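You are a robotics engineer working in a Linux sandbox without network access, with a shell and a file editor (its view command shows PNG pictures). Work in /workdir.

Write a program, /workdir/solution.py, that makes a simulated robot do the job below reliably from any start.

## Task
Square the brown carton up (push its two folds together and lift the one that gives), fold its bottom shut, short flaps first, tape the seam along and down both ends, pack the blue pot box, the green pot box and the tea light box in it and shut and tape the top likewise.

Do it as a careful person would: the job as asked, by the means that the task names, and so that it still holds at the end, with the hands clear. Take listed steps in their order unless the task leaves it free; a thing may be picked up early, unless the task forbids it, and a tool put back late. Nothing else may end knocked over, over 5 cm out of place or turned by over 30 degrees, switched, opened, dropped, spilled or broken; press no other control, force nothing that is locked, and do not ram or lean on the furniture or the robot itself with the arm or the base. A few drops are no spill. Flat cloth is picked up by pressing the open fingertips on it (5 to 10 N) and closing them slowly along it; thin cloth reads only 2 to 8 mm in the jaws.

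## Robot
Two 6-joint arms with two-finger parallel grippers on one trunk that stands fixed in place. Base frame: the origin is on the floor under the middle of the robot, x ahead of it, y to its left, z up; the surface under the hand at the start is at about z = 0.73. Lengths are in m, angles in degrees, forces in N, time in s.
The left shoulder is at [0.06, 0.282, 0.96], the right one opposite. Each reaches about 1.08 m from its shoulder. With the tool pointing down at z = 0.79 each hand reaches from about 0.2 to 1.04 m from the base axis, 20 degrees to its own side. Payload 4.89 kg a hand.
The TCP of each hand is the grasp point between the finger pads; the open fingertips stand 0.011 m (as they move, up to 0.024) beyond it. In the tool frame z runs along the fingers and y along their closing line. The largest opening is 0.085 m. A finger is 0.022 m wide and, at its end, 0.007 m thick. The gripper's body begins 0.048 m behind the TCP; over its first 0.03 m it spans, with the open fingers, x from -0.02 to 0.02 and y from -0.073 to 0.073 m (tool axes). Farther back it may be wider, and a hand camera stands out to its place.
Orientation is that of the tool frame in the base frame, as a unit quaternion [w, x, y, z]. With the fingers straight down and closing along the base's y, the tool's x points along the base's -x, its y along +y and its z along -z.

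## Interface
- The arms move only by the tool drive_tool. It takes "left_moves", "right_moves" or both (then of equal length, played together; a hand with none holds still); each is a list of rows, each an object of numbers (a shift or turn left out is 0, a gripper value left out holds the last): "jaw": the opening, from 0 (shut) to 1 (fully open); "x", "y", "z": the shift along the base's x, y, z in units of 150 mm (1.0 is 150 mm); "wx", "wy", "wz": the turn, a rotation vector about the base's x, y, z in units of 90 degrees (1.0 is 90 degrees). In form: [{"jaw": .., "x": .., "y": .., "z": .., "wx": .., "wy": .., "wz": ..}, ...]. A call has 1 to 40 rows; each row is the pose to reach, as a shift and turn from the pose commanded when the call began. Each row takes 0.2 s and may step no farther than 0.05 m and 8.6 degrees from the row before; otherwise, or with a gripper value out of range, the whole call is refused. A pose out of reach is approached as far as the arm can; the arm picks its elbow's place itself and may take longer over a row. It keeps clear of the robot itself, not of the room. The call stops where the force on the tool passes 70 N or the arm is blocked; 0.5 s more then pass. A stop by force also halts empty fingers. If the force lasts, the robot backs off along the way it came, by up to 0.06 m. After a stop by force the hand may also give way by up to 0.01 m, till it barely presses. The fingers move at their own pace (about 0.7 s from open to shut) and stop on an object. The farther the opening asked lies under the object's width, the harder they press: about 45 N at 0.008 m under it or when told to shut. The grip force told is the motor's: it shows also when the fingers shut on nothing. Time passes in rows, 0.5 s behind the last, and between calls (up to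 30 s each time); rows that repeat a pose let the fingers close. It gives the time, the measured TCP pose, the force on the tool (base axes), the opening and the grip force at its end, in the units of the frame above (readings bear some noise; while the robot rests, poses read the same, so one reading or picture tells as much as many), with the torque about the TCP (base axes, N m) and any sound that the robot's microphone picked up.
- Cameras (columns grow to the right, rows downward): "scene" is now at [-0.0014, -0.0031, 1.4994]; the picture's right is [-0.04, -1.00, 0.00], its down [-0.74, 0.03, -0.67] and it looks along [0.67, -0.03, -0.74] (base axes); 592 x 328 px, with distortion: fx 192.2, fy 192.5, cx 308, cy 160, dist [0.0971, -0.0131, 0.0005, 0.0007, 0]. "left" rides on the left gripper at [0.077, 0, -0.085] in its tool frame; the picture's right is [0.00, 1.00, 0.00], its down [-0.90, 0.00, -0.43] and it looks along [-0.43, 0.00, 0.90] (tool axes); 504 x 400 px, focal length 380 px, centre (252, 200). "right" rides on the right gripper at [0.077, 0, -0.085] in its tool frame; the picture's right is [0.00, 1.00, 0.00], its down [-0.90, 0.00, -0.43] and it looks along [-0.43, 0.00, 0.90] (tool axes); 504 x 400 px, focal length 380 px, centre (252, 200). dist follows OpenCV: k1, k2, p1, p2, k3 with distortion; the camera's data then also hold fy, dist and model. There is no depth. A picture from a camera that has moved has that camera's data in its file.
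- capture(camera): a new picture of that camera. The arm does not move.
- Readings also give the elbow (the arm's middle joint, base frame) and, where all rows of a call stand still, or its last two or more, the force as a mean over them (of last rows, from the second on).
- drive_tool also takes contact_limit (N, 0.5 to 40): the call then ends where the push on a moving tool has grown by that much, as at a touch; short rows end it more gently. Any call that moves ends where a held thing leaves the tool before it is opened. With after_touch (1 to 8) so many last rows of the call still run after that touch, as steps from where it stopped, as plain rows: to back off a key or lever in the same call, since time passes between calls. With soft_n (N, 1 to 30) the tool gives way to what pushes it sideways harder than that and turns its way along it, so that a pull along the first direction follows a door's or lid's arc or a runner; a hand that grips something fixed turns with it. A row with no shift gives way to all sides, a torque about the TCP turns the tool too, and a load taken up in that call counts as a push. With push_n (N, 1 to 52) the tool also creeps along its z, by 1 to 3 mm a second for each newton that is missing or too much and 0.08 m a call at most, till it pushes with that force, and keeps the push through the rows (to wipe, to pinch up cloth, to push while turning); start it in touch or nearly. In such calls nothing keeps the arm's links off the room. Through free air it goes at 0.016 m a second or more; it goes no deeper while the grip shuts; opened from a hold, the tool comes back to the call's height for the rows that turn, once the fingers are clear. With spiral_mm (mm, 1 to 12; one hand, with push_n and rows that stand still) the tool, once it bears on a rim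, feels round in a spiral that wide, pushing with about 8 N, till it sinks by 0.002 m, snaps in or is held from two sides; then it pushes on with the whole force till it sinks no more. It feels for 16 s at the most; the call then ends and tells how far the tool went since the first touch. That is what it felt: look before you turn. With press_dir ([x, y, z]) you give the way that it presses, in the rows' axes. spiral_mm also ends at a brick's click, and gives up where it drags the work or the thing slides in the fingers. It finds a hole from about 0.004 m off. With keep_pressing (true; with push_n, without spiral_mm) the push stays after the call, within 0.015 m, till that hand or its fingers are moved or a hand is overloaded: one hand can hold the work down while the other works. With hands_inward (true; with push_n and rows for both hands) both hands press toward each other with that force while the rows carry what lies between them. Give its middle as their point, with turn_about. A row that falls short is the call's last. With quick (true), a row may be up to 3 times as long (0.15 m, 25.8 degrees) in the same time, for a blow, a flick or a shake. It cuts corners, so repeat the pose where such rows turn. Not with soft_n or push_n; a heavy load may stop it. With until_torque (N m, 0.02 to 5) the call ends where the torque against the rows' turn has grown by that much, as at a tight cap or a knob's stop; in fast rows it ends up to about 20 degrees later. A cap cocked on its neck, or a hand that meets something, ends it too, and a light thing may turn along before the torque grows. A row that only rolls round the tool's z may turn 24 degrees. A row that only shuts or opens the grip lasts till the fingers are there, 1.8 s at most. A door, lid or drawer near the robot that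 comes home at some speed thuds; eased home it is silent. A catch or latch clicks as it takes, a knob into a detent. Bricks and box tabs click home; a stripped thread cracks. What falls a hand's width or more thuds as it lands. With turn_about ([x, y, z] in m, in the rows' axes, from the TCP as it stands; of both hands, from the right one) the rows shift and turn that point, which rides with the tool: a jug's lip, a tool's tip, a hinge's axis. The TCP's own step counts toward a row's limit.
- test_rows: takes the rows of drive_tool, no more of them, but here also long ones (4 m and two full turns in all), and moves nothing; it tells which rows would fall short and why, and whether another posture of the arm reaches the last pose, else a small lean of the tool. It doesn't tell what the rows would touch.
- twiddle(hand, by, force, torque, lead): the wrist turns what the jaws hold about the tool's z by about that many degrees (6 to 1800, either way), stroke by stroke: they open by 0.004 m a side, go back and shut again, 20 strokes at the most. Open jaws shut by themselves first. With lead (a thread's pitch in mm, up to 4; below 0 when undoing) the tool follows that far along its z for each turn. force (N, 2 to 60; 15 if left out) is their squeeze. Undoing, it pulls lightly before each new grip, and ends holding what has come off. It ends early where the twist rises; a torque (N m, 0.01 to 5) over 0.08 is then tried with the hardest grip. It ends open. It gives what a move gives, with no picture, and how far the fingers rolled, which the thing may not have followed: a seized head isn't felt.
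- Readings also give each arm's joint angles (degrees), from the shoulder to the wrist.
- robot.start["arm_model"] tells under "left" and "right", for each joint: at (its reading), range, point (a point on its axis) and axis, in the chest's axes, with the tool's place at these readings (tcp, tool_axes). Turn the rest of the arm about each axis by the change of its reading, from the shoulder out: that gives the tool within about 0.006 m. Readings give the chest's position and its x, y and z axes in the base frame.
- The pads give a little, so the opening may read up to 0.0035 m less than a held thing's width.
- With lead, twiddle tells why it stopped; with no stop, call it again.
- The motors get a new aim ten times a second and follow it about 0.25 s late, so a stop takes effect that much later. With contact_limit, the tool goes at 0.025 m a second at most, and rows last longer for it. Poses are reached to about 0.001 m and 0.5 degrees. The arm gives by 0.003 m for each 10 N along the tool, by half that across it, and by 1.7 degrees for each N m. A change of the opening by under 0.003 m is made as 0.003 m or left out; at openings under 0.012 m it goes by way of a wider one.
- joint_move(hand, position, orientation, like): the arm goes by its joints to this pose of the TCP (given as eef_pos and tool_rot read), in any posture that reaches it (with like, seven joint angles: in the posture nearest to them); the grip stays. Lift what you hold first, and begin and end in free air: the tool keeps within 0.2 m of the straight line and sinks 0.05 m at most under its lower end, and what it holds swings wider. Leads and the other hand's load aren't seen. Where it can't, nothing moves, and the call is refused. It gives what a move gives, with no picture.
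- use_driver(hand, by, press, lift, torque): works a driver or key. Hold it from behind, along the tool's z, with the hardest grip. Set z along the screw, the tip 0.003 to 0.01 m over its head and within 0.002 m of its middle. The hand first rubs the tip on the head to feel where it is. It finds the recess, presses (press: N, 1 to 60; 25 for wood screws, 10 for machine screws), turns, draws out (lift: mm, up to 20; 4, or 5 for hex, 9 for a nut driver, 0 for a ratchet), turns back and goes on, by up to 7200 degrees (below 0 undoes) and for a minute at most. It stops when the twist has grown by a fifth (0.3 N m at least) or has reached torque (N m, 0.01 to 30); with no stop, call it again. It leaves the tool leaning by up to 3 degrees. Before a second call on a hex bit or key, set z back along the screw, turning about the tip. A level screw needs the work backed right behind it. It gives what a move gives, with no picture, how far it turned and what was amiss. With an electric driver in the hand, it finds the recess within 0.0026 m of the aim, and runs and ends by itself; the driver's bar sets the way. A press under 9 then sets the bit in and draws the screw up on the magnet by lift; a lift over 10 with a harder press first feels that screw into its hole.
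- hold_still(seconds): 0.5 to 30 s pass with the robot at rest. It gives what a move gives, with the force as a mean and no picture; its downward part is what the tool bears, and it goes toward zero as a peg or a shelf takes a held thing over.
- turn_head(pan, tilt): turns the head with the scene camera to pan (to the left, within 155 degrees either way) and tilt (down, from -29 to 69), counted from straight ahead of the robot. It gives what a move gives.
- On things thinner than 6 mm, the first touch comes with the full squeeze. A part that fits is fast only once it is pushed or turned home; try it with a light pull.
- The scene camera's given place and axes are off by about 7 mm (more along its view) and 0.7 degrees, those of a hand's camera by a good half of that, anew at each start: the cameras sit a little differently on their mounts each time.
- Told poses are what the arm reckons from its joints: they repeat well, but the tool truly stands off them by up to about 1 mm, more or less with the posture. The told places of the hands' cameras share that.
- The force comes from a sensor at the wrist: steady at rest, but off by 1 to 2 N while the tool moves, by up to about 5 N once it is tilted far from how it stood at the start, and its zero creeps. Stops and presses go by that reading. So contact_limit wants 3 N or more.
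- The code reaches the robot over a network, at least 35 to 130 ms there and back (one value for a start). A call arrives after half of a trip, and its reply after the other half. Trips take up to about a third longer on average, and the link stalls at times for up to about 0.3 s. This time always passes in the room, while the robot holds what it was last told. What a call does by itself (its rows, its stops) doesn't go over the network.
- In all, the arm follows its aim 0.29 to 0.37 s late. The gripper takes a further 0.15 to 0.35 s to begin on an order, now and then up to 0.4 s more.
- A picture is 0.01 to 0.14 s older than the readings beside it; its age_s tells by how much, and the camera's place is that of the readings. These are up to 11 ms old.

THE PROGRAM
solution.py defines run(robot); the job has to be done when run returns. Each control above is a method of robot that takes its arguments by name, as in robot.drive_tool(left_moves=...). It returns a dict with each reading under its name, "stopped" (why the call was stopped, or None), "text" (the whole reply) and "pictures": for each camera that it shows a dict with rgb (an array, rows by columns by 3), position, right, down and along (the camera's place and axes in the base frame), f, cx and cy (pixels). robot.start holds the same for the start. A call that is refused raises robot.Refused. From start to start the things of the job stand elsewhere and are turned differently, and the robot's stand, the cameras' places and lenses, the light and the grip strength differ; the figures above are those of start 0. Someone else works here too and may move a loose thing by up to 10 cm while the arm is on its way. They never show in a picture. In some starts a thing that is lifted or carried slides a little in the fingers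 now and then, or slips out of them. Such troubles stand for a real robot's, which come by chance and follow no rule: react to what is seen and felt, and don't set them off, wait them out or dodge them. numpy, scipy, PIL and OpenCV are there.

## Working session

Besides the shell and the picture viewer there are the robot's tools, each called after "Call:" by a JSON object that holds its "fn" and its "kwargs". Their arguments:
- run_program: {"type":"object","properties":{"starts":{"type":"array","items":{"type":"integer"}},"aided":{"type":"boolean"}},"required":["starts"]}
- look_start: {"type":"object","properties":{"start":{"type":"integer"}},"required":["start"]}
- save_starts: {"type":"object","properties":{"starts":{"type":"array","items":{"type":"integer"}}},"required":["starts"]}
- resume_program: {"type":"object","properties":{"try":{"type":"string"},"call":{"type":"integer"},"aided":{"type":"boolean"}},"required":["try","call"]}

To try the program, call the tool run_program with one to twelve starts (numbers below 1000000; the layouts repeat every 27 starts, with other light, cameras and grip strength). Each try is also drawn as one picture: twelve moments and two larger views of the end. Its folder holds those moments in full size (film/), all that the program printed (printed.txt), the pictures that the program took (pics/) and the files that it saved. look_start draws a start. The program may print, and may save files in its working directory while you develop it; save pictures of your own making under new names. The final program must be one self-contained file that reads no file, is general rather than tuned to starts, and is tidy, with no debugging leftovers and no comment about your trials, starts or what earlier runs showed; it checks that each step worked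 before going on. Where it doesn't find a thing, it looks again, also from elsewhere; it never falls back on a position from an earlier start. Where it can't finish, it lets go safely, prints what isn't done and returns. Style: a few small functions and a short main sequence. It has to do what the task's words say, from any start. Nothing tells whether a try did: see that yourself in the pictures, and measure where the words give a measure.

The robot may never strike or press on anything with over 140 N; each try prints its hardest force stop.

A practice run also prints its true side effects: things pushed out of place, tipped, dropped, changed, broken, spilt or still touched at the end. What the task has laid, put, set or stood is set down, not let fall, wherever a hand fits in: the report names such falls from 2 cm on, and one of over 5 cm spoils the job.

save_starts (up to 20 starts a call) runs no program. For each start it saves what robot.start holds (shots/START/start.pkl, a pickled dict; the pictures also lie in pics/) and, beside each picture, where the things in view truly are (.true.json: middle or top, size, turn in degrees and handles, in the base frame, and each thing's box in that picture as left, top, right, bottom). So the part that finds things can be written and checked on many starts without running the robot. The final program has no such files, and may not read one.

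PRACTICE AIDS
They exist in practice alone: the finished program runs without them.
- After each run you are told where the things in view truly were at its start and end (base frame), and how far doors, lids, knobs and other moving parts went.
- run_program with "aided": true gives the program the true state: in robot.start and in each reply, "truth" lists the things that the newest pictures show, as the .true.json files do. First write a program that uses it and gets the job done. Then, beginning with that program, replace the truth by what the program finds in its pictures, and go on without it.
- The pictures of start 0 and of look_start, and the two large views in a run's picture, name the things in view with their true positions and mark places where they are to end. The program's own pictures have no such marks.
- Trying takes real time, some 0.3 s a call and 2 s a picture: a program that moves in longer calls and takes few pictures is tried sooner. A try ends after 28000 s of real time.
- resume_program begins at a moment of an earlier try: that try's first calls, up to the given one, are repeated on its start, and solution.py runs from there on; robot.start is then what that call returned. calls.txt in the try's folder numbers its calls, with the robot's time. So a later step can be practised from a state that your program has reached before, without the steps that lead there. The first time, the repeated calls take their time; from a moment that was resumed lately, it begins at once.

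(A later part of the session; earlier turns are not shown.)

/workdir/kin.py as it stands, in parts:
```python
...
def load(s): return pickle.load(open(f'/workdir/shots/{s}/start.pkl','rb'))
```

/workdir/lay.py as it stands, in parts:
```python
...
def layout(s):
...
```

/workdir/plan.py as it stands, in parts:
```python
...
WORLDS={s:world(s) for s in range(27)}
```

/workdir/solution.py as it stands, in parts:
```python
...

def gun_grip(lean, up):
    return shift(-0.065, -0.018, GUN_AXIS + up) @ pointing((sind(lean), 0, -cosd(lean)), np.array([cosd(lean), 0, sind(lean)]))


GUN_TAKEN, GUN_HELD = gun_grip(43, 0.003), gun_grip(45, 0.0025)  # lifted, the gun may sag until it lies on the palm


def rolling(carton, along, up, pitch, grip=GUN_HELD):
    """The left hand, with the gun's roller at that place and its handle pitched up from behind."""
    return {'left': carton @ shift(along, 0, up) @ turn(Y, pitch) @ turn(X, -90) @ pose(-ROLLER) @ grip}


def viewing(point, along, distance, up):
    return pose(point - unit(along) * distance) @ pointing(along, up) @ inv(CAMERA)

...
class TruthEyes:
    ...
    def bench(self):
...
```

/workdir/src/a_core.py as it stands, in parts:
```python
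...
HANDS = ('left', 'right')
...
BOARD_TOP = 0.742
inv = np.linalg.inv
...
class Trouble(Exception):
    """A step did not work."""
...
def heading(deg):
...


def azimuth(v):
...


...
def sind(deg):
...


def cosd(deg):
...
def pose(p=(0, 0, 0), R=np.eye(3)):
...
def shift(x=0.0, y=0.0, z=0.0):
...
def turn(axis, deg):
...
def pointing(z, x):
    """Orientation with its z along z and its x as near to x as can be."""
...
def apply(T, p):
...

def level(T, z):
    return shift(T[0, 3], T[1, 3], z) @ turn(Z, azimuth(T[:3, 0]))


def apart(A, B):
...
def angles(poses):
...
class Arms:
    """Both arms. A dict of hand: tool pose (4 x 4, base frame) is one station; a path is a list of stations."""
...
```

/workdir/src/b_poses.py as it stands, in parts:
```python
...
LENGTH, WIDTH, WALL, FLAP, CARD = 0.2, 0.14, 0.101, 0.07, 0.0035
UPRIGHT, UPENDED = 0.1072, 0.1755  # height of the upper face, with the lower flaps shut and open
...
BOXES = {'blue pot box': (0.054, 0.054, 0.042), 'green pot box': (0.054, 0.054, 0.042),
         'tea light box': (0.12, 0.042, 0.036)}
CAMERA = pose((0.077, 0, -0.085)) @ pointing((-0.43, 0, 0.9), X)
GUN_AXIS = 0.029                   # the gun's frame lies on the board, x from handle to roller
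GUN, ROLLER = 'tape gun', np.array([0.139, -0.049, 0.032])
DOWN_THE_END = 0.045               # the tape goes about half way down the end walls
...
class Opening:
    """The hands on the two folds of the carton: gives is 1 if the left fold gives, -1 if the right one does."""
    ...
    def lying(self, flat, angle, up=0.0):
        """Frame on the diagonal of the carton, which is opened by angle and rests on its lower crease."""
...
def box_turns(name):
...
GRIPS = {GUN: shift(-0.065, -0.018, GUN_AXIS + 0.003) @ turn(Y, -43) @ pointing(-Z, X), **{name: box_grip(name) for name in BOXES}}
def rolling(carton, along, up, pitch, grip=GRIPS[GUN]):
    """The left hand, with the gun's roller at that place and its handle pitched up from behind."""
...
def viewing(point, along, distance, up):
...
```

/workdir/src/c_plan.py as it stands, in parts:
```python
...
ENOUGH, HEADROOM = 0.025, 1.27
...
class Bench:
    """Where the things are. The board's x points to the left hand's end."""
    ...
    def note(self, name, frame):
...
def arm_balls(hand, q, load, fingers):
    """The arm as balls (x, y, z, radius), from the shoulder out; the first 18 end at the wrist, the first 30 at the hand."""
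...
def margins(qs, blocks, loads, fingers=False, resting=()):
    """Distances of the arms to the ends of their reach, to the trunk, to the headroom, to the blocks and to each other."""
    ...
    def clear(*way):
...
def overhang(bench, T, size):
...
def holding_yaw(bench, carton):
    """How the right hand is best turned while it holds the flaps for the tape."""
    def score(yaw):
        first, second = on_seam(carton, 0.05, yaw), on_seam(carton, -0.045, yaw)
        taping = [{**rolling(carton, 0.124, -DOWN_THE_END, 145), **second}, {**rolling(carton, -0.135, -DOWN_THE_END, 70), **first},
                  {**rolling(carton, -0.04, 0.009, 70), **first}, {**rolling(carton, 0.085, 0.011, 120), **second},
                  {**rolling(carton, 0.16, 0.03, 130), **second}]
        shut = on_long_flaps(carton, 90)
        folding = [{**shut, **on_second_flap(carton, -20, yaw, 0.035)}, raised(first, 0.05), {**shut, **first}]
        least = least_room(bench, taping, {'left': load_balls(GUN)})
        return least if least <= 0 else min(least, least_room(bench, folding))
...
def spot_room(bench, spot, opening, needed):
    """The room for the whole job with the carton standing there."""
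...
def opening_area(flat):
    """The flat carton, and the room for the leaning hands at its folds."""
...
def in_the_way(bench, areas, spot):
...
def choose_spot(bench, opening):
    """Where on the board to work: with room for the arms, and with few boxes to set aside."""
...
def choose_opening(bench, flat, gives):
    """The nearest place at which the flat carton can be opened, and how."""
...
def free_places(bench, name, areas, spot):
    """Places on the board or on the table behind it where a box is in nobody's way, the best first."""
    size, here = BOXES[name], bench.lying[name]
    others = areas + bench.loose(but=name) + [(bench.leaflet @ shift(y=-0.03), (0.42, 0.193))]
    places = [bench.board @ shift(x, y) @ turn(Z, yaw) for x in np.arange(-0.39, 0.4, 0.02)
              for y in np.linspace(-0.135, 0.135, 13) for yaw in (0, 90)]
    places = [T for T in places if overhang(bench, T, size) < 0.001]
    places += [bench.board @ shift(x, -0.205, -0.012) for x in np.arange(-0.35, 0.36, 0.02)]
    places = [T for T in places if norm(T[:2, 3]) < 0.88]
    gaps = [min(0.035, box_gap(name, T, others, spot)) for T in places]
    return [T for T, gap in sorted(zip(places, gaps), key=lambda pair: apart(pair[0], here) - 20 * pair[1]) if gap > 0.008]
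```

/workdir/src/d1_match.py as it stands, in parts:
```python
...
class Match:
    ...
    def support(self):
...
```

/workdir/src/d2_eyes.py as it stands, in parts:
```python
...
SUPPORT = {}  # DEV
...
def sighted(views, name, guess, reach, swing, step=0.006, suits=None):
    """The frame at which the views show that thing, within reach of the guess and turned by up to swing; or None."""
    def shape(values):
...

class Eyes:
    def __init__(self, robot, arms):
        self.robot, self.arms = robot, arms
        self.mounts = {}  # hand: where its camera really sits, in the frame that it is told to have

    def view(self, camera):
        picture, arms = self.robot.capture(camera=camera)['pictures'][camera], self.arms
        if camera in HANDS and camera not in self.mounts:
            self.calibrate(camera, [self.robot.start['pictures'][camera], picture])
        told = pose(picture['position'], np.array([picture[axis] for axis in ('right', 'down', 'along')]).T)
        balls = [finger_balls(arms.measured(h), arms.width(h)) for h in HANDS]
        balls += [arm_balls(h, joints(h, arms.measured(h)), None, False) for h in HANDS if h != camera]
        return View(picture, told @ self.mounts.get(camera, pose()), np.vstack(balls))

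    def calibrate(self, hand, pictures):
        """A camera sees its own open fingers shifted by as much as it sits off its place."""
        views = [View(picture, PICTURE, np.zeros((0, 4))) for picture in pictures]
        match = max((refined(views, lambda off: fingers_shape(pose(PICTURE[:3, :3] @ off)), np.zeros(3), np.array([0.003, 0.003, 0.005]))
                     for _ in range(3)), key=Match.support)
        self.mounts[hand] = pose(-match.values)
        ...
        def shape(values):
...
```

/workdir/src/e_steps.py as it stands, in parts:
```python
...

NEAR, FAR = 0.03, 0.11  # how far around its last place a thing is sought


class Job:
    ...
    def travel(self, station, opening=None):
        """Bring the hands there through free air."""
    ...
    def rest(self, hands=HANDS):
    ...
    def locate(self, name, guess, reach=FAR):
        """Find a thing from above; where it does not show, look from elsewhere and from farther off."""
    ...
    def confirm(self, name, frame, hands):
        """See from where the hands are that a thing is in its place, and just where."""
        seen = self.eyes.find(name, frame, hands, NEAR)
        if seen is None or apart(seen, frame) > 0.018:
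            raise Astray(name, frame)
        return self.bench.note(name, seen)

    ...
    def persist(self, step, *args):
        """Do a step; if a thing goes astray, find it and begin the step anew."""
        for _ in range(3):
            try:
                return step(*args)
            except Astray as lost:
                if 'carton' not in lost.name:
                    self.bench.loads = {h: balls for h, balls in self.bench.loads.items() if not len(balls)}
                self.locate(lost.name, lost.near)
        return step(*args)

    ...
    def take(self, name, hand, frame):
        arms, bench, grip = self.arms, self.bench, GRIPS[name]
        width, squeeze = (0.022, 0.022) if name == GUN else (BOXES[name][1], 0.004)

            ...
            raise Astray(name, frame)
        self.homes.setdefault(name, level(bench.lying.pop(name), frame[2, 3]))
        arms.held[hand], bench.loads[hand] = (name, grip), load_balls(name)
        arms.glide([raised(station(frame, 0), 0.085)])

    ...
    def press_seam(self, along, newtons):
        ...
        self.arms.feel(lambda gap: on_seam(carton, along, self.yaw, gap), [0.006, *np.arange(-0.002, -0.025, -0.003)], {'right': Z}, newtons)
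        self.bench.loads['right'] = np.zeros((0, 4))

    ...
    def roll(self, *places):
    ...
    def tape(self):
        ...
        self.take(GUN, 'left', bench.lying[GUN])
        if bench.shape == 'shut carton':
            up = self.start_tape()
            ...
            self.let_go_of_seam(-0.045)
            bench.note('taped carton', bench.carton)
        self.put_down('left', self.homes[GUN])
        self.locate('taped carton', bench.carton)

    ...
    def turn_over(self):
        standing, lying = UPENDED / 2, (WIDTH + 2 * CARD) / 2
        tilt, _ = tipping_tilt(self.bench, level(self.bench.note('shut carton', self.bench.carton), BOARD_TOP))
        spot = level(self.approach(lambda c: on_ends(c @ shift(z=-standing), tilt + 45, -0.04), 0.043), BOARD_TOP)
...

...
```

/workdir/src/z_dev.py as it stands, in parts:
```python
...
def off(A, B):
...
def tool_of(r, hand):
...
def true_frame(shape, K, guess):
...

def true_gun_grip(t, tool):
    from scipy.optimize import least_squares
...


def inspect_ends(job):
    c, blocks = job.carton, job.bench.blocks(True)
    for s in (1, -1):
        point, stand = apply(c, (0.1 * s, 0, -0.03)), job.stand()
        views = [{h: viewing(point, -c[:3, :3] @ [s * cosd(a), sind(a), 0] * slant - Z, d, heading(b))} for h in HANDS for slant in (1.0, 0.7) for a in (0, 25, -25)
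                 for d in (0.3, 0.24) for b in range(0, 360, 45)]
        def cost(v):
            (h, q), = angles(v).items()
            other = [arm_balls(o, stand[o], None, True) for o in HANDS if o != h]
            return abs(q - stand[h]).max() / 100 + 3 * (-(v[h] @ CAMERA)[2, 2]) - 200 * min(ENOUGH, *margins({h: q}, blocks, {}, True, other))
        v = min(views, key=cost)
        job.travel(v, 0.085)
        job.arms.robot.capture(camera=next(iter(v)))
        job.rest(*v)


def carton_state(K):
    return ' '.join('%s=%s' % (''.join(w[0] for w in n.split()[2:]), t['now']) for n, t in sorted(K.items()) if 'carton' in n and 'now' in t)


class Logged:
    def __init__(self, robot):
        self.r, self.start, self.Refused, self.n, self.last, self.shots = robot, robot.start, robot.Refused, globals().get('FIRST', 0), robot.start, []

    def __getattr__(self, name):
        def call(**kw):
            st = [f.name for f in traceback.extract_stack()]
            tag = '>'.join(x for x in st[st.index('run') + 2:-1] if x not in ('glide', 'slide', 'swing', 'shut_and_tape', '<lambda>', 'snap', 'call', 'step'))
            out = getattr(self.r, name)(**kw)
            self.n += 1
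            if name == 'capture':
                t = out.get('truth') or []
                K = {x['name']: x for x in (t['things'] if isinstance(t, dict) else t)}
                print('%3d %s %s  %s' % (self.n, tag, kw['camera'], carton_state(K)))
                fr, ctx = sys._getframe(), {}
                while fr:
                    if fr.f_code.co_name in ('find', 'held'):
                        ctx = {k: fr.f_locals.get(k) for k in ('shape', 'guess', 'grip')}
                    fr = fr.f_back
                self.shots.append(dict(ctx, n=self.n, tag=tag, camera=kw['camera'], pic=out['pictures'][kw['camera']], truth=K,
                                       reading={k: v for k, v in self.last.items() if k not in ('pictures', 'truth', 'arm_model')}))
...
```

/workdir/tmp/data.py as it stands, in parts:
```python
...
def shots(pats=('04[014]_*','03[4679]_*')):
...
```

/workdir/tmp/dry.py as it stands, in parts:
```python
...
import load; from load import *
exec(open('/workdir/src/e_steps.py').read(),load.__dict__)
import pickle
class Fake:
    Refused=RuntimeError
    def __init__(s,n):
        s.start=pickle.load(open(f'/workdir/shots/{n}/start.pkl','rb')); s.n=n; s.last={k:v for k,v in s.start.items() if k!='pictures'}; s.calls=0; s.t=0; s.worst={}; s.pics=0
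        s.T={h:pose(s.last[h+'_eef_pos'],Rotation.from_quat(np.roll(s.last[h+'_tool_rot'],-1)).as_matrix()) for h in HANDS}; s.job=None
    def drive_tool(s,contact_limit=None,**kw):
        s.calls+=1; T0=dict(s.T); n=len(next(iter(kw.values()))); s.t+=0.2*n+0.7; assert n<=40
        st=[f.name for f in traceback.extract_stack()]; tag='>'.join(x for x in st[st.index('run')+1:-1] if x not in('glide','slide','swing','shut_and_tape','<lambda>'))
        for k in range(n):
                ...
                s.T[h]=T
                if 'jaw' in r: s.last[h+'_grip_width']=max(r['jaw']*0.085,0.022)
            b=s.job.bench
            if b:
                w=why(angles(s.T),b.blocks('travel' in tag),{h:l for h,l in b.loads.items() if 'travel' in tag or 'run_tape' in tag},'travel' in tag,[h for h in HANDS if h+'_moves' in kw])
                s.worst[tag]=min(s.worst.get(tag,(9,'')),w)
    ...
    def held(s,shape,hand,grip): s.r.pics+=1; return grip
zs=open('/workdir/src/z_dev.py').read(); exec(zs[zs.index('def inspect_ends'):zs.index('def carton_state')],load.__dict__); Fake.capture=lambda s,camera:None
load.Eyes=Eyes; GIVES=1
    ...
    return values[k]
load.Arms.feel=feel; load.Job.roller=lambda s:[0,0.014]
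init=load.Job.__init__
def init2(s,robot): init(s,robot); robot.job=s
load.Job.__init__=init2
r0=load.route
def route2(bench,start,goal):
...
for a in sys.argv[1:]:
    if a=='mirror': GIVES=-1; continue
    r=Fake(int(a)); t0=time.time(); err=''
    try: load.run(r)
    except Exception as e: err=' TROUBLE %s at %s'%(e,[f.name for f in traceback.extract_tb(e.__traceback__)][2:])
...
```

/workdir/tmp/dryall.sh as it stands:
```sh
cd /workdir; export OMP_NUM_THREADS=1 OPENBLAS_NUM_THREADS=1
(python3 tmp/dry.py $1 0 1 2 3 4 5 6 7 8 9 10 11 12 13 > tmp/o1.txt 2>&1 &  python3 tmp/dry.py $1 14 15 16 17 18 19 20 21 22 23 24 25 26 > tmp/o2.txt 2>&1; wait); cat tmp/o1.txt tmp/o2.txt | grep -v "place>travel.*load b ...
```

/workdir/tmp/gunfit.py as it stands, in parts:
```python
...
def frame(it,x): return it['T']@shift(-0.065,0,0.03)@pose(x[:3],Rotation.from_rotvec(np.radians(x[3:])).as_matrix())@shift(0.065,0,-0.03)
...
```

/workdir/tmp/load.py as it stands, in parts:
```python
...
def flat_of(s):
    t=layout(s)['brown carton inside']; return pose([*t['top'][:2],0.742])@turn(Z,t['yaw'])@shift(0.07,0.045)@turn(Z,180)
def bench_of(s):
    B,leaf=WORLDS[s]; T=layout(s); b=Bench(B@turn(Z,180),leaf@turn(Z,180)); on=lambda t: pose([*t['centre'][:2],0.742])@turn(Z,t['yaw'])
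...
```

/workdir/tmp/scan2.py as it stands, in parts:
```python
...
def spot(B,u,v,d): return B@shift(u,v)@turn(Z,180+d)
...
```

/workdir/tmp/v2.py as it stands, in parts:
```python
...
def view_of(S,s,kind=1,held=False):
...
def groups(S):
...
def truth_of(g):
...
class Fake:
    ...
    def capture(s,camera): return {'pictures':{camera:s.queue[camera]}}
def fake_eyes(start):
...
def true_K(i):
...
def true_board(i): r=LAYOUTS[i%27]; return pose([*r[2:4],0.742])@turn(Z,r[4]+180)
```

```bash
cd /workdir; cat > tmp/ed.py <<'EOF'
def sub(p, *pairs):
    p='/workdir/src/'+p if '/' not in p else p
    s=open(p).read()
    for a,b in pairs:
        assert s.count(a)==1,(p,a,s.count(a))
        s=s.replace(a,b)
    open(p,'w').write(s)
def cut(p,a,b,new):
    p='/workdir/src/'+p if '/' not in p else p
    s=open(p).read(); i=s.index(a); j=s.index(b,i) if b else len(s); open(p,'w').write(s[:i]+new+s[j:])
A,B,C,D1,D2,E,ZD='a_core.py b_poses.py c_plan.py d1_match.py d2_eyes.py e_steps.py z_dev.py'.split()
EOF
python3 - <<'EOF'
exec(open('/workdir/tmp/ed.py').read())
sub(A,("""def level(T, z):
    return shift(T[0, 3], T[1, 3], z) @""",'''def level(T, z):
    """The upright frame at height z under a thing that may lie askew."""
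    return shift(*apply(T, 0.03 * Z)[:2], z) @'''))
sub(E,("if seen is None or apart(seen, frame) > 0.018:","if seen is None or apart(level(seen, 0), level(frame, 0)) > 0.018:"),
("""                if 'carton' not in lost.name:
                    self.bench.loads = {h: balls for h, balls in self.bench.loads.items() if not len(balls)}
""","""                self.bench.loads = {h: balls for h, balls in self.bench.loads.items() if balls is HOLDING_DOWN}
"""),
("self.bench.loads['right'] = np.zeros((0, 4))","self.bench.loads['right'] = HOLDING_DOWN"),
("NEAR, FAR = 0.03, 0.11  # how far around its last place a thing is sought\n","NEAR, FAR = 0.03, 0.11           # how far around its last place a thing is sought\nHOLDING_DOWN = np.zeros((0, 4))  # the load of a hand that is busy but carries nothing\n"),
("""        self.homes.setdefault(name, level(bench.lying.pop(name), frame[2, 3]))
""","""        del bench.lying[name]
        self.homes.setdefault(name, level(frame, frame[2, 3]))
"""),
("        if bench.shape == 'shut carton':","        if 'right' in bench.loads:"),
("            bench.note('taped carton', bench.carton)\n",""),
("        self.locate('taped carton', bench.carton)","        bench.note('shut carton', self.locate('taped carton', bench.carton))"),
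("level(self.bench.note('shut carton', self.bench.carton), BOARD_TOP))","level(self.bench.carton, BOARD_TOP))"))
sub(E,("if balls is HOLDING_DOWN}","if not len(balls)}"))
cut(C,"    return [T for T, gap in sorted(zip(places, gaps)",None,'''    ranked = sorted(zip(places, gaps), key=lambda pair: apart(pair[0], here) - 20 * pair[1])
    if ranked[0][1] < 0:
        raise Trouble('there is no room to set the %s aside' % name)
    return [T @ turned for T, gap in ranked[:6] if gap > ranked[0][1] - 0.01 for turned in box_turns(name)]
''')
cut(ZD,"def true_gun_grip","def inspect_ends",'''def gun_grip(lean, up):
    return shift(-0.065, -0.018, GUN_AXIS + up) @ turn(Y, -lean) @ pointing(-Z, X)


def true_gun_grip(t, tool):
    from scipy.optimize import least_squares
    G = lambda x: shift(x[1], 0, x[2]) @ gun_grip(x[0], 0.003)
    def res(x):
        T = tool @ inv(G(x))
        return np.r_[apply(T, (0, 0, GUN_AXIS)) - t['centre'], apply(T, (-0.093, -0.018, GUN_AXIS)) - t['handles'][0], 0.001 * (np.degrees(np.arccos(T[2, 2])) - t['tilt']), x[2] * 0.5]
    return G(least_squares(res, [45, 0, 0], x_scale=[1, 0.001, 0.001]).x)


''')
cut(ZD,"def inspect_ends",None,'''def inspect_ends(job):
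    c, blocks = job.bench.carton, job.bench.blocks(True)
    for s in (1, -1):
        point, stand = apply(c, (0.1 * s, 0, -0.03)), job.stand()
        views = [{h: viewing(point, -c[:3, :3] @ [s * cosd(a), sind(a), 0] * slant - Z, d, heading(b))} for h in HANDS for slant in (1.0, 0.7) for a in (0, 25, -25)
                 for d in (0.3, 0.24) for b in range(0, 360, 45)]
        def cost(v):
            (h, q), = angles(v).items()
            other = [arm_balls(o, stand[o], None, True) for o in HANDS if o != h]
            return abs(q - stand[h]).max() / 100 + 3 * (-(v[h] @ CAMERA)[2, 2]) - 200 * min(ENOUGH, *margins({h: q}, blocks, {}, True, other))
        v = min(views, key=cost)
        job.travel(v, 0.085)
        job.arms.robot.capture(camera=next(iter(v)))
        job.rest(v)


def carton_state(K):
    return ' '.join('%s=%s' % (''.join(w[0] for w in n.split()[2:]), t['now']) for n, t in sorted(K.items()) if 'carton' in n and 'now' in t)


LOG, NOTES, STATES, JOBS = [], [], [], []


def log(*words):
    LOG.append(' '.join(map(str, words)))


class Logged:
    def __init__(self, robot):
        self.r, self.start, self.Refused, self.n, self.last, self.shots = robot, robot.start, robot.Refused, globals().get('FIRST', 0), robot.start, []

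    def __getattr__(self, name):
        def call(**kw):
            st = [f.name for f in traceback.extract_stack()]
            tag = '>'.join(x for x in st[st.index('run') + 2:-1] if x not in ('glide', 'slide', '_drive', 'swing', 'persist', '<lambda>', '<listcomp>', 'call', 'step', 'view', 'spy'))
            out = getattr(self.r, name)(**kw)
            self.n += 1
            if name == 'capture':
                t = out.get('truth') or []
                K = {x['name']: x for x in (t['things'] if isinstance(t, dict) else t)}
                log('%3d %s %s  %s' % (self.n, tag, kw['camera'], carton_state(K)))
                fr, ctx = sys._getframe(), {}
                while fr:
                    if fr.f_code.co_name in ('find', 'held'):
                        ctx = dict(shape=fr.f_locals['name'], guess=fr.f_locals.get('guess'), grip=GRIPS.get(fr.f_locals['name']) if fr.f_code.co_name == 'held' else None)
                    fr = fr.f_back
                self.shots.append(dict(ctx, n=self.n, tag=tag, camera=kw['camera'], pic=out['pictures'][kw['camera']], truth=K,
                                       reading={k: v for k, v in self.last.items() if k not in ('pictures', 'truth', 'arm_model')}))
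                return out
            self.last = out
            hands = [h for h in HANDS if h + '_moves' in kw] or HANDS
            heard = [l for l in out['text'].splitlines() if 'heard' in l]
            short = ' '.join(l for l in out['text'].splitlines() if 'reach' in l)
            if short or out['stopped'] and 'left the tool' not in out['stopped']:
                NOTES.append('%d:stop' % self.n)
            log('%3d t%.0f %s x%d %s %s %s' % (self.n, out['time_s'], tag, len(kw.get(hands[0] + '_moves', [])), ' '.join(
                '%s p%s F%s w%.4f g%.0f' % (h[0].upper(), np.array(out[h + '_eef_pos']), np.round(out[h + '_force'], 1), out[h + '_grip_width'], out[h + '_grip_force'])
                for h in hands), 'STOP ' + out['stopped'] if out['stopped'] else short, ' '.join(heard)))
            return out
        return call


def spied(method):
    plain = getattr(Eyes, method)

    def spy(eyes, *args):
        n, name = len(eyes.robot.shots), args[0]
        SUPPORT.clear()
        found = plain(eyes, *args)
        K = {k: v for s in eyes.robot.shots[n:] for k, v in s['truth'].items()}
        if method == 'survey':
            log('   => missing', found, {k: round(float(m.support()), 2) for k, m in SUPPORT.items()})
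            NOTES.extend(found)
        elif found is None:
            log('   =>', name, 'NOT FOUND')
            NOTES.append('%d:no %s' % (eyes.robot.n, name))
        else:
            m, true = SUPPORT[name], None
            if method == 'find':
                true = true_frame(name, K, found)
                tilt = ' tilt %.0f (%s)' % (np.degrees(np.arccos(min(1, found[2, 2]))), K.get(name, {}).get('tilt')) if name in BOXES else ''
                log('   =>', name, 'sup %.2f' % m.support(), 'moved', off(args[1], found), 'error', true is not None and off(true, found), tilt, m.values[3:] if 'carton' in name else '')
            else:
                if name == GUN and 'red tape gun' in K:
                    true = true_gun_grip(K['red tape gun'], tool_of(eyes.robot.last, 'left'))
                log('   => held', name, 'sup %.2f' % m.support(), m.values * [1000, 1000, 1], true is not None and 1000 * (apply(true @ inv(found), ROLLER) - ROLLER + [0, 0, 0.0022]))
        return found
    setattr(Eyes, method, spy)


for _name in ('survey', 'find', 'held'):
    spied(_name)
plain_run = run


def recorded(name):
    plain = getattr(Job, name)

    def step(job, *args):
        JOBS[:] = [job]
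        state = {k: v for k, v in vars(job).items() if k not in ('arms', 'eyes', 'robot')}
        state = dict(state, bench=job.bench and vars(job.bench), opening=job.opening and vars(job.opening))
        STATES.append((job.robot.n, name, args, pickle.dumps((state, job.eyes.mounts, job.arms.held))))
        try:
            return plain(job, *args)
        except Trouble as e:
            log(traceback.format_exc(limit=-4))
            NOTES.append('%d:%s' % (job.robot.n, e))
            raise
    setattr(Job, name, step)


for _name in ('survey', 'square_up', 'fold_short_flaps', 'fold_long_flaps', 'tape', 'turn_over', 'spread_long_flaps', 'pack', 'carry', 'let_go'):
    recorded(_name)


def restored(robot, blob):
    state, mounts, held = pickle.loads(blob)
    job = Job(robot)
    vars(job).update(state)
    job.eyes.mounts, job.arms.held = mounts, held
    job.bench = Bench(None, None)
    vars(job.bench).update(state['bench'])
    job.opening = Opening(1, 30)
    vars(job.opening).update(state['opening'] or {})
    return job


def run(robot):
    logged = Logged(robot)
    try:
        plain_run(logged)
        if STATES and STATES[-1][1] == 'tape' and 'FIRST' not in globals():
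            inspect_ends(JOBS[0])
    except Exception:
        print(traceback.format_exc(limit=-3))
    logged.capture(camera='scene')
    print('; '.join(dict.fromkeys(NOTES))[:600])
    open('log.txt', 'w').write('\\n'.join(LOG) + '\\n')
    pickle.dump(logged.shots, open('shots.pkl', 'wb'))
    pickle.dump(STATES, open('states.pkl', 'wb'))
''')
EOF
cat > build.sh <<'EOF'
# build.sh dev | final
cd /workdir/src
case $1 in
dev) cat a_core.py b_poses.py c_plan.py d1_match.py d2_eyes.py e_steps.py z_dev.py;;
final) cat a_core.py b_poses.py c_plan.py d1_match.py d2_eyes.py e_steps.py | grep -v '# DEV';;
esac > ../solution.py
python3 -m py_compile ../solution.py && wc -l ../solution.py
EOF
cat > tmp/log.sh <<'EOF'
# log.sh [width] [run dir pattern]
d=$(ls -d /workdir/runs/${2:-*}* | tail -1); echo $d; cut -c1-${1:-200} $d/log.txt
EOF
bash build.sh dev
python3 - <<'EOF'
exec(open('/workdir/tmp/ed.py').read())
L='/workdir/tmp/load.py'
cut(L,"def bench_of","PART=",'''import pickle
LEAF={**pickle.load(open('/workdir/tmp/leaf0.pkl','rb')),**pickle.load(open('/workdir/tmp/leaf1.pkl','rb'))}
def bench_of(s):
    B,leaf=WORLDS[s]; T=layout(s); b=Bench(B@turn(Z,180),LEAF[s]); on=lambda t: pose([*t['centre'][:2],0.742])@turn(Z,t['yaw'])
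    b.lying={n:on(T[n]) for n in BOXES}
    b.lying[GUN]=on(T['red tape gun']) if 'red tape gun' in T else B@shift(-0.3)@turn(Z,85)
    b.note('flat carton',flat_of(s)); return b
''')
Dr='/workdir/tmp/dry.py'
cut(Dr,"class Eyes:","zs=open",'''class Eyes:
    def __init__(s,robot,arms): s.r=robot
    def glance(s): b=world(s.r.n); return Bench(b.board,b.leaflet)
    def survey(s,bench): vars(bench).update(vars(world(s.r.n))); return []
    def find(s,shape,guess,hands,reach): s.r.pics+=len(hands); return guess
    def held(s,name,hand): s.r.pics+=1; return GRIPS[name]
MOVE=np.eye(4)
def world(n):
    b=bench_of(n); M=pose(b.board[:3,3])@MOVE@pose(-b.board[:3,3])
    b.board,b.leaflet,b.carton=M@b.board,M@b.leaflet,M@b.carton@turn(Z,90-90*GIVES); b.lying={k:M@T for k,T in b.lying.items()}; return b
load.facing=lambda frame,d: frame if frame[:3,0]@d>0 else frame@turn(Z,180)
''')
sub(Dr,("load.Arms.feel=feel; load.Job.roller=lambda s:[0,0.014]","load.Arms.feel=feel\ndef rot(s,up,*places):\n    for a,p in places: s.roll((a,0.009,p))\n    return 0.0105\nload.Job.roll_on_top=rot"),
("if 'jaw' in r: s.last[h+'_grip_width']=max(r['jaw']*0.085,0.022)","if 'jaw' in r: s.last[h+'_grip_width']=max(r['jaw']*0.085+0.003,0.022)"),
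("('glide','slide','swing','shut_and_tape','<lambda>')","('glide','slide','swing','persist','_drive','<lambda>')"),
("or 'run_tape' in tag}","or 'roll' in tag or '_tape' in tag}"),
("    if a=='mirror': GIVES=-1; continue\n","    if a=='mirror': GIVES=-1; continue\n    if ',' in a: x,y,w=map(float,a.split(',')); MOVE=shift(x,y)@turn(Z,w); continue\n"))
EOF
export OMP_NUM_THREADS=1 OPENBLAS_NUM_THREADS=1; python3 tmp/dry.py 4
```

```text
1591 ../solution.py
start 4 calls 331 pics 44 sim 647 s cpu 18 
      pack>carry>put_down>travel (0.002, 'right load block7')
```

```bash
cd /workdir; sed -i 's/grep -v "place>travel.\*load block"/grep -v "put_down>travel.*load block"/' tmp/dryall.sh; time bash tmp/dryall.sh
```

```text
start 0 calls 385 pics 51 sim 744 s cpu 20 
start 1 calls 385 pics 51 sim 742 s cpu 18 
start 2 calls 313 pics 41 sim 617 s cpu 17 
start 3 calls 351 pics 47 sim 682 s cpu 21 
start 4 calls 331 pics 44 sim 648 s cpu 18 
start 5 calls 311 pics 41 sim 614 s cpu 17 
start 6 calls 334 pics 44 sim 656 s cpu 16 
start 7 calls 312 pics 41 sim 612 s cpu 18 
start 8 calls 312 pics 41 sim 613 s cpu 17 
start 9 calls 356 pics 47 sim 685 s cpu 22 
      tape>start_tape>travel (0.007, 'w3-elbow')
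      tape>start_tape>roll (0.003, 'w2-elbow')
start 10 calls 354 pics 47 sim 693 s cpu 20 
start 11 calls 352 pics 47 sim 678 s cpu 20 
start 12 calls 354 pics 47 sim 687 s cpu 20 
      tape>start_tape>travel (0.007, 'w3-elbow')
      tape>start_tape>feel (0.002, 'w2-elbow')
      tape>start_tape>roll (-0.004, 'w2-elbow')
start 13 calls 311 pics 41 sim 607 s cpu 17 
start 14 calls 312 pics 41 sim 614 s cpu 16 
start 15 calls 312 pics 41 sim 613 s cpu 16 
start 16 calls 333 pics 44 sim 652 s cpu 18 
start 17 calls 352 pics 47 sim 675 s cpu 18 
      tape>start_tape>travel (0.001, 'w3-elbow')
      tape>start_tape>feel (-0.011, 'w3-elbow')
      tape>start_tape>roll (-0.016, 'w3-elbow')
      tape>start_tape>rot>roll (-0.0, 'w3-elbow')
start 18 calls 314 pics 41 sim 614 s cpu 17 
start 19 calls 335 pics 44 sim 657 s cpu 20 
start 20 calls 336 pics 44 sim 662 s cpu 15 
start 21 calls 354 pics 47 sim 680 s cpu 17 
      route ['persist', 'tape', 'start_tape'] 1.3 s 6 243 124 top 1.15 elbow 84
start 22 calls 332 pics 44 sim 647 s cpu 19 
start 23 calls 333 pics 44 sim 652 s cpu 17 
start 24 calls 313 pics 41 sim 620 s cpu 18 
start 25 calls 311 pics 41 sim 612 s cpu 17 
start 26 calls 333 pics 44 sim 648 s cpu 17 
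      tape>start_tape>feel (0.006, 'w2-elbow')
      tape>start_tape>roll (0.0, 'w2-elbow')
real	4m19.434s
user	7m45.643s
sys	0m0.421s
```

```bash
cd /workdir; export OMP_NUM_THREADS=1 OPENBLAS_NUM_THREADS=1; python3 - <<'EOF'
exec(open('/workdir/tmp/ed.py').read())
cut(C,"        taping = [","        shut = on_long",'''        taping = [{**rolling(carton, *place), **first} for place in ((-0.135, -DOWN_THE_END, 70), (-0.115, 0.019, 70), (-0.04, 0.009, 70))]
        taping += [{**rolling(carton, *place), **second} for place in ((0.124, -DOWN_THE_END, 145), (0.085, 0.011, 120), (0.16, 0.03, 130))]
''')
EOF
cat > tmp/t1.py <<'EOF'
import sys; sys.path.insert(0,'/workdir/tmp')
from load import *
for s in map(int,sys.argv[1:]):
    b=bench_of(s); t=time.time(); place,op=choose_opening(b,b.carton,1); spot=choose_spot(b,op)
    print(s,'spot',spot[:2,3],round(azimuth(spot[:3,0])),'on board',(inv(b.board)@spot)[:2,3],'room %.3f'%spot_room(b,spot,op,-1),'yaw',[(y,round(float(r),3)) for y,r in (holding_yaw(b,spot@shift(z=z)) for z in (UPENDED,UPRIGHT))],'over %.3f'%overhang(b,spot,(LENGTH,WIDTH)),len(in_the_way(b,opening_area(b.carton),spot)),'drag %.2f'%apart(place,b.carton),'%.0fs'%(time.time()-t))
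EOF
(python3 tmp/t1.py $(seq 0 13) > tmp/o1.txt & python3 tmp/t1.py $(seq 14 26) > tmp/o2.txt; wait); cat tmp/o1.txt tmp/o2.txt
```

```text
0 spot [ 0.549 -0.01 ] 37 on board [-0.248  0.08 ] room 0.019 yaw [(20, 0.019), (20, 0.019)] over 0.000 3 drag 0.03 8s
1 spot [0.477 0.138] 58 on board [-0.336 -0.055] room 0.012 yaw [(20, 0.014), (20, 0.019)] over 0.038 3 drag 0.03 6s
2 spot [0.602 0.048] 45 on board [-0.028  0.08 ] room 0.019 yaw [(20, 0.019), (20, 0.019)] over 0.000 0 drag 0.00 6s
3 spot [0.536 0.145] 45 on board [-0.094  0.08 ] room 0.019 yaw [(20, 0.019), (20, 0.019)] over 0.000 2 drag 0.00 8s
4 spot [0.566 0.079] 45 on board [-0.072  0.02 ] room 0.019 yaw [(20, 0.019), (20, 0.019)] over 0.000 1 drag 0.00 7s
5 spot [0.575 0.072] 37 on board [-0.072  0.02 ] room 0.019 yaw [(20, 0.019), (20, 0.019)] over 0.000 0 drag 0.00 7s
6 spot [0.568 0.11 ] 45 on board [-0.006  0.08 ] room 0.019 yaw [(20, 0.019), (20, 0.019)] over 0.000 1 drag 0.00 5s
7 spot [0.519 0.106] 46 on board [-0.094  0.08 ] room 0.019 yaw [(20, 0.019), (20, 0.019)] over 0.000 0 drag 0.00 4s
8 spot [0.572 0.097] 46 on board [-0.05  0.04] room 0.019 yaw [(20, 0.019), (20, 0.019)] over 0.000 0 drag 0.00 6s
9 spot [0.49  0.065] 46 on board [-0.182  0.06 ] room 0.019 yaw [(20, 0.019), (20, 0.019)] over 0.000 2 drag 0.00 10s
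10 spot [0.551 0.085] 39 on board [-0.204  0.04 ] room 0.019 yaw [(20, 0.019), (20, 0.019)] over 0.000 2 drag 0.00 8s
11 spot [0.55  0.126] 46 on board [-0.16  0.08] room 0.019 yaw [(20, 0.019), (20, 0.019)] over 0.000 2 drag 0.00 7s
12 spot [ 0.537 -0.032] 37 on board [-0.27  0.06] room 0.019 yaw [(20, 0.019), (20, 0.019)] over 0.000 2 drag 0.00 7s
13 spot [0.575 0.066] 46 on board [-0.072  0.   ] room 0.019 yaw [(20, 0.019), (20, 0.019)] over 0.000 0 drag 0.00 7s
14 spot [0.573 0.035] 44 on board [-0.072  0.04 ] room 0.019 yaw [(20, 0.019), (20, 0.019)] over 0.000 0 drag 0.00 6s
15 spot [0.569 0.112] 44 on board [-0.094  0.08 ] room 0.019 yaw [(20, 0.019), (20, 0.019)] over 0.000 0 drag 0.00 6s
16 spot [0.539 0.05 ] 46 on board [-0.16  0.08] room 0.019 yaw [(20, 0.019), (20, 0.019)] over 0.000 1 drag 0.00 8s
17 spot [ 0.544 -0.043] 37 on board [-0.226  0.08 ] room 0.015 yaw [(20, 0.019), (20, 0.019)] over 0.000 2 drag 0.00 8s
18 spot [0.561 0.121] 45 on board [-0.05  0.04] room 0.019 yaw [(20, 0.019), (20, 0.019)] over 0.000 0 drag 0.00 6s
19 spot [0.581 0.105] 39 on board [-0.006  0.08 ] room 0.019 yaw [(20, 0.019), (20, 0.019)] over 0.000 1 drag 0.00 8s
20 spot [0.572 0.089] 46 on board [-0.028  0.08 ] room 0.019 yaw [(20, 0.019), (20, 0.019)] over 0.000 1 drag 0.00 6s
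21 spot [0.582 0.062] 42 on board [-0.028  0.04 ] room 0.019 yaw [(20, 0.019), (20, 0.019)] over 0.000 2 drag 0.00 5s
22 spot [0.521 0.137] 42 on board [-0.16  0.08] room 0.019 yaw [(20, 0.019), (20, 0.019)] over 0.000 1 drag 0.00 8s
23 spot [0.567 0.08 ] 35 on board [-0.028  0.06 ] room 0.019 yaw [(20, 0.019), (20, 0.019)] over 0.000 1 drag 0.00 6s
24 spot [0.582 0.085] 38 on board [-0.05  0.06] room 0.019 yaw [(20, 0.019), (20, 0.019)] over 0.000 0 drag 0.00 6s
25 spot [0.558 0.05 ] 45 on board [-0.094  0.06 ] room 0.019 yaw [(20, 0.019), (20, 0.019)] over 0.000 0 drag 0.00 7s
26 spot [0.601 0.039] 45 on board [-0.072  0.08 ] room 0.017 yaw [(20, 0.017), (20, 0.019)] over 0.000 1 drag 0.00 7s
```

```bash
cd /workdir; export OMP_NUM_THREADS=1 OPENBLAS_NUM_THREADS=1
cat > tmp/evalsurvey.py <<'EOF'
exec(open('/workdir/tmp/v2.py').read())
cv2.setNumThreads(1)
S=shots(sys.argv[2:] or ['04[04]_*'])
for run in sorted({s['run'] for s in S})[int(sys.argv[1])::2]:
    i=int(run.split('_')[1])%27
    g=[s for s in S if s['run']==run and s['tag']=='survey>survey']; K=true_K(i); K.update(truth_of(g))
    if not g: continue
    st=dict(g[-1]['reading']); e=fake_eyes(st); e.robot.queue={'scene':[s for s in S if s['run']==run and s['camera']=='scene'][0]['pic']}
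    b=e.glance(); SUPPORT.clear(); t=time.time(); V={x['camera']:view_of(S,x,0) for x in g[:2]}; e.view=V.get
    print(run,e.survey(b),'%.0fs'%(time.time()-t),end=' ')
    for n,f in [('board',b.board),('flat carton',b.carton),*b.lying.items()]:
        T=true_board(i) if n=='board' else true_frame(n,K,f)
        print(n[:4],'NONE' if f is None else ('?' if T is None else '[%.0f %.0f %.0f]'%(*apply(inv(T),apply(f,(0,0,0.02)))[:2]*1000,azimuth((inv(T)@f)[:3,0])))+'%.2f'%SUPPORT[n].support(),end=' ')
    print()
EOF
(python3 tmp/evalsurvey.py 0 '044_*' > tmp/o1.txt 2>&1 & python3 tmp/evalsurvey.py 1 '044_*' > tmp/o2.txt 2>&1; wait); cat tmp/o1.txt tmp/o2.txt
cat > tmp/evalfind.py <<'EOF'
exec(open('/workdir/tmp/v2.py').read())
cv2.setNumThreads(1)
S=shots(sys.argv[2:] or ['044_*'])
for k,g in enumerate(groups(S)):
    s=g[0]
    if s['guess'] is None or not re.search(sys.argv[1],s['shape']+' '+s['tag']): continue
    K=truth_of(g); n=s['shape']; T=true_frame(n,K,s['guess'])
    vs=[view_of(S,x,0) for x in g if x['camera']!='scene']; t=time.time(); reach=0.11 if 'locate' in s['tag'] else 0.03
    f=sighted(vs,n,s['guess'],reach,15+250*reach); t=time.time()-t
    print(s['run'],s['n'],n,'NONE' if f is None else ('sup %.2f'%SUPPORT[n].support(),T is not None and off(T@shift(z=0.02),f@shift(z=0.02)),'tilt %.0f (%s)'%(np.degrees(np.arccos(min(1,f[2,2]))),K.get(n,{}).get('tilt'))),'%.1fs'%t)
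EOF
python3 tmp/evalfind.py box
```

```text
044_54 [] 24s boar [0 1 0]0.67 flat [0 2 -0]0.40 tape [1 2 -0]0.69 tea  [-1 1 1]0.68 gree [-2 -0 1]0.66 blue [-1 -1 1]0.61 
044_56 [] 23s boar [0 -0 -0]0.62 flat [-1 1 -0]0.43 tape [2 -1 0]0.68 tea  [1 -1 -0]0.66 gree [-2 -1 6]0.58 blue [1 2 -0]0.55 
044_62 [] 24s boar [-4 0 -1]0.57 flat [-3 2 -0]0.36 tape ?0.69 tea  [-3 4 0]0.64 gree [-3 1 -0]0.62 blue [-0 4 1]0.65 
044_71 [] 23s boar [9 32 -3]0.54 flat [2 0 -1]0.31 tape [4 0 -0]0.68 tea  [-3 4 -0]0.70 gree [-2 4 0]0.59 blue [0 4 -1]0.58 
044_79 [] 24s boar [-4 -1 1]0.48 flat [-0 3 -0]0.34 tape ?0.70 tea  [1 -3 -0]0.73 gree [4 -2 2]0.61 blue [4 -3 3]0.58 
044_55 [] 23s boar [-2 1 0]0.66 flat [-3 1 -0]0.49 tape [0 -1 -0]0.70 tea  [-1 2 0]0.72 gree [-2 0 0]0.65 blue [-1 1 0]0.66 
044_59 [] 24s boar [-0 3 0]0.48 flat [-3 2 -0]0.28 tape [-4 -3 -1]0.70 tea  [-1 -0 -0]0.72 gree [1 -1 -0]0.65 blue [1 0 -5]0.56 
044_64 [] 24s boar [1 2 0]0.59 flat [-1 1 0]0.40 tape ?0.66 tea  [0 1 -0]0.67 gree [1 1 -1]0.64 blue [1 1 -0]0.58 
044_76 [] 23s boar [-7 2 0]0.59 flat [-1 3 0]0.35 tape [0 -3 0]0.67 tea  [1 1 1]0.69 gree [2 1 -0]0.65 blue [-1 2 -1]0.64 
044_80 [] 24s boar [-2 -3 0]0.69 flat [-0 -5 0]0.46 tape [4 0 0]0.69 tea  [-2 0 -1]0.73 gree [-3 -2 -1]0.64 blue [-4 0 -2]0.66 
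044_54 10 blue pot box ('sup 0.70', '[1.1 0.4 1.8 mm 0.4 deg]', 'tilt 2 (0)') 1.2s
044_54 30 green pot box ('sup 0.71', '[0.5 -0.1 1.9 mm 0.8 deg]', 'tilt 2 (0)') 1.2s
044_54 49 tea light box ('sup 0.67', '[0.5 0.9 1.4 mm 0.7 deg]', 'tilt 1 (0)') 1.8s
044_54 242 open carton ('sup 0.60', '[-0.0 -0.5 0.0 mm 0.2 deg]', 'tilt 0 (None)') 3.7s
044_54 248 blue pot box ('sup 0.68', '[1.4 0.8 1.9 mm 0.4 deg]', 'tilt 1 (0)') 1.2s
044_54 268 green pot box ('sup 0.69', '[0.7 0.0 1.9 mm 0.6 deg]', 'tilt 1 (0)') 1.1s
044_54 288 tea light box ('sup 0.68', '[-0.1 -0.0 0.8 mm 0.2 deg]', 'tilt 0 (0)') 1.7s
044_54 306 open carton spread ('sup 0.56', '[0.5 0.3 0.0 mm 0.5 deg]', 'tilt 0 (None)') 3.0s
044_55 10 blue pot box ('sup 0.71', '[1.3 -0.9 1.7 mm -0.7 deg]', 'tilt 1 (0)') 1.2s
044_62 178 open carton ('sup 0.59', '[-0.2 -1.8 0.0 mm -0.5 deg]', 'tilt 0 (None)') 3.5s
044_62 185 blue pot box ('sup 0.69', '[0.7 0.2 1.0 mm 0.3 deg]', 'tilt 1 (0)') 1.4s
044_62 205 green pot box ('sup 0.70', '[1.9 1.0 0.9 mm -0.1 deg]', 'tilt 1 (0)') 1.4s
044_62 223 tea light box ('sup 0.69', '[0.4 -0.5 0.4 mm -1.0 deg]', 'tilt 15 (15)') 1.8s
044_62 238 open carton spread ('sup 0.61', '[-0.7 -1.3 0.0 mm -0.5 deg]', 'tilt 0 (None)') 3.0s
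044_64 10 green pot box ('sup 0.68', '[1.0 -1.1 0.1 mm -0.2 deg]', 'tilt 1 (0)') 1.4s
044_71 10 tea light box ('sup 0.70', '[-0.3 -0.3 -0.4 mm -0.1 deg]', 'tilt 1 (0)') 1.5s
044_71 195 open carton ('sup 0.65', '[-0.8 0.5 0.0 mm -0.0 deg]', 'tilt 0 (None)') 3.7s
044_71 201 blue pot box ('sup 0.71', '[-0.1 -1.0 1.0 mm -0.4 deg]', 'tilt 1 (0)') 1.2s
044_71 220 green pot box ('sup 0.70', '[0.0 -1.4 0.6 mm -0.3 deg]', 'tilt 1 (0)') 1.1s
044_71 239 tea light box ('sup 0.69', '[-1.1 -0.7 -0.9 mm -0.6 deg]', 'tilt 2 (0)') 1.9s
044_71 257 open carton spread ('sup 0.67', '[2.9 0.2 0.0 mm -0.5 deg]', 'tilt 0 (None)') 2.9s
044_76 10 tea light box ('sup 0.71', '[0.8 -1.2 0.6 mm -0.3 deg]', 'tilt 1 (0)') 1.7s
044_76 191 open carton ('sup 0.65', '[-1.0 -0.1 0.0 mm 0.3 deg]', 'tilt 0 (None)') 3.5s
044_76 197 blue pot box ('sup 0.71', '[-0.3 -0.5 1.5 mm 0.5 deg]', 'tilt 1 (0)') 1.4s
044_76 217 green pot box ('sup 0.71', '[0.0 -0.1 1.0 mm -0.1 deg]', 'tilt 1 (0)') 1.4s
044_76 237 tea light box ('sup 0.71', '[-0.4 0.1 0.6 mm 0.0 deg]', 'tilt 1 (0)') 1.7s
044_76 254 open carton spread ('sup 0.63', '[1.8 -0.2 0.0 mm 0.3 deg]', 'tilt 0 (None)') 2.9s
044_79 10 tea light box ('sup 0.69', '[-1.0 -0.6 0.7 mm 0.0 deg]', 'tilt 1 (0)') 1.6s
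044_79 196 open carton ('sup 0.65', '[-0.1 0.9 0.0 mm -0.2 deg]', 'tilt 0 (None)') 3.4s
044_79 202 blue pot box ('sup 0.70', '[-0.7 0.3 2.1 mm 0.5 deg]', 'tilt 2 (0)') 1.4s
044_79 221 green pot box ('sup 0.69', '[-1.3 -0.9 1.3 mm 0.6 deg]', 'tilt 2 (0)') 1.7s
044_79 238 tea light box ('sup 0.69', '[-0.1 -0.7 1.1 mm 0.4 deg]', 'tilt 1 (0)') 1.8s
044_79 256 open carton spread ('sup 0.58', '[-0.0 -1.8 0.0 mm 0.2 deg]', 'tilt 0 (None)') 3.0s
044_80 10 green pot box ('sup 0.71', '[0.5 0.6 3.0 mm -0.1 deg]', 'tilt 1 (0)') 1.4s
```

```bash
cd /workdir; bash build.sh dev
```

```text
1590 ../solution.py
```

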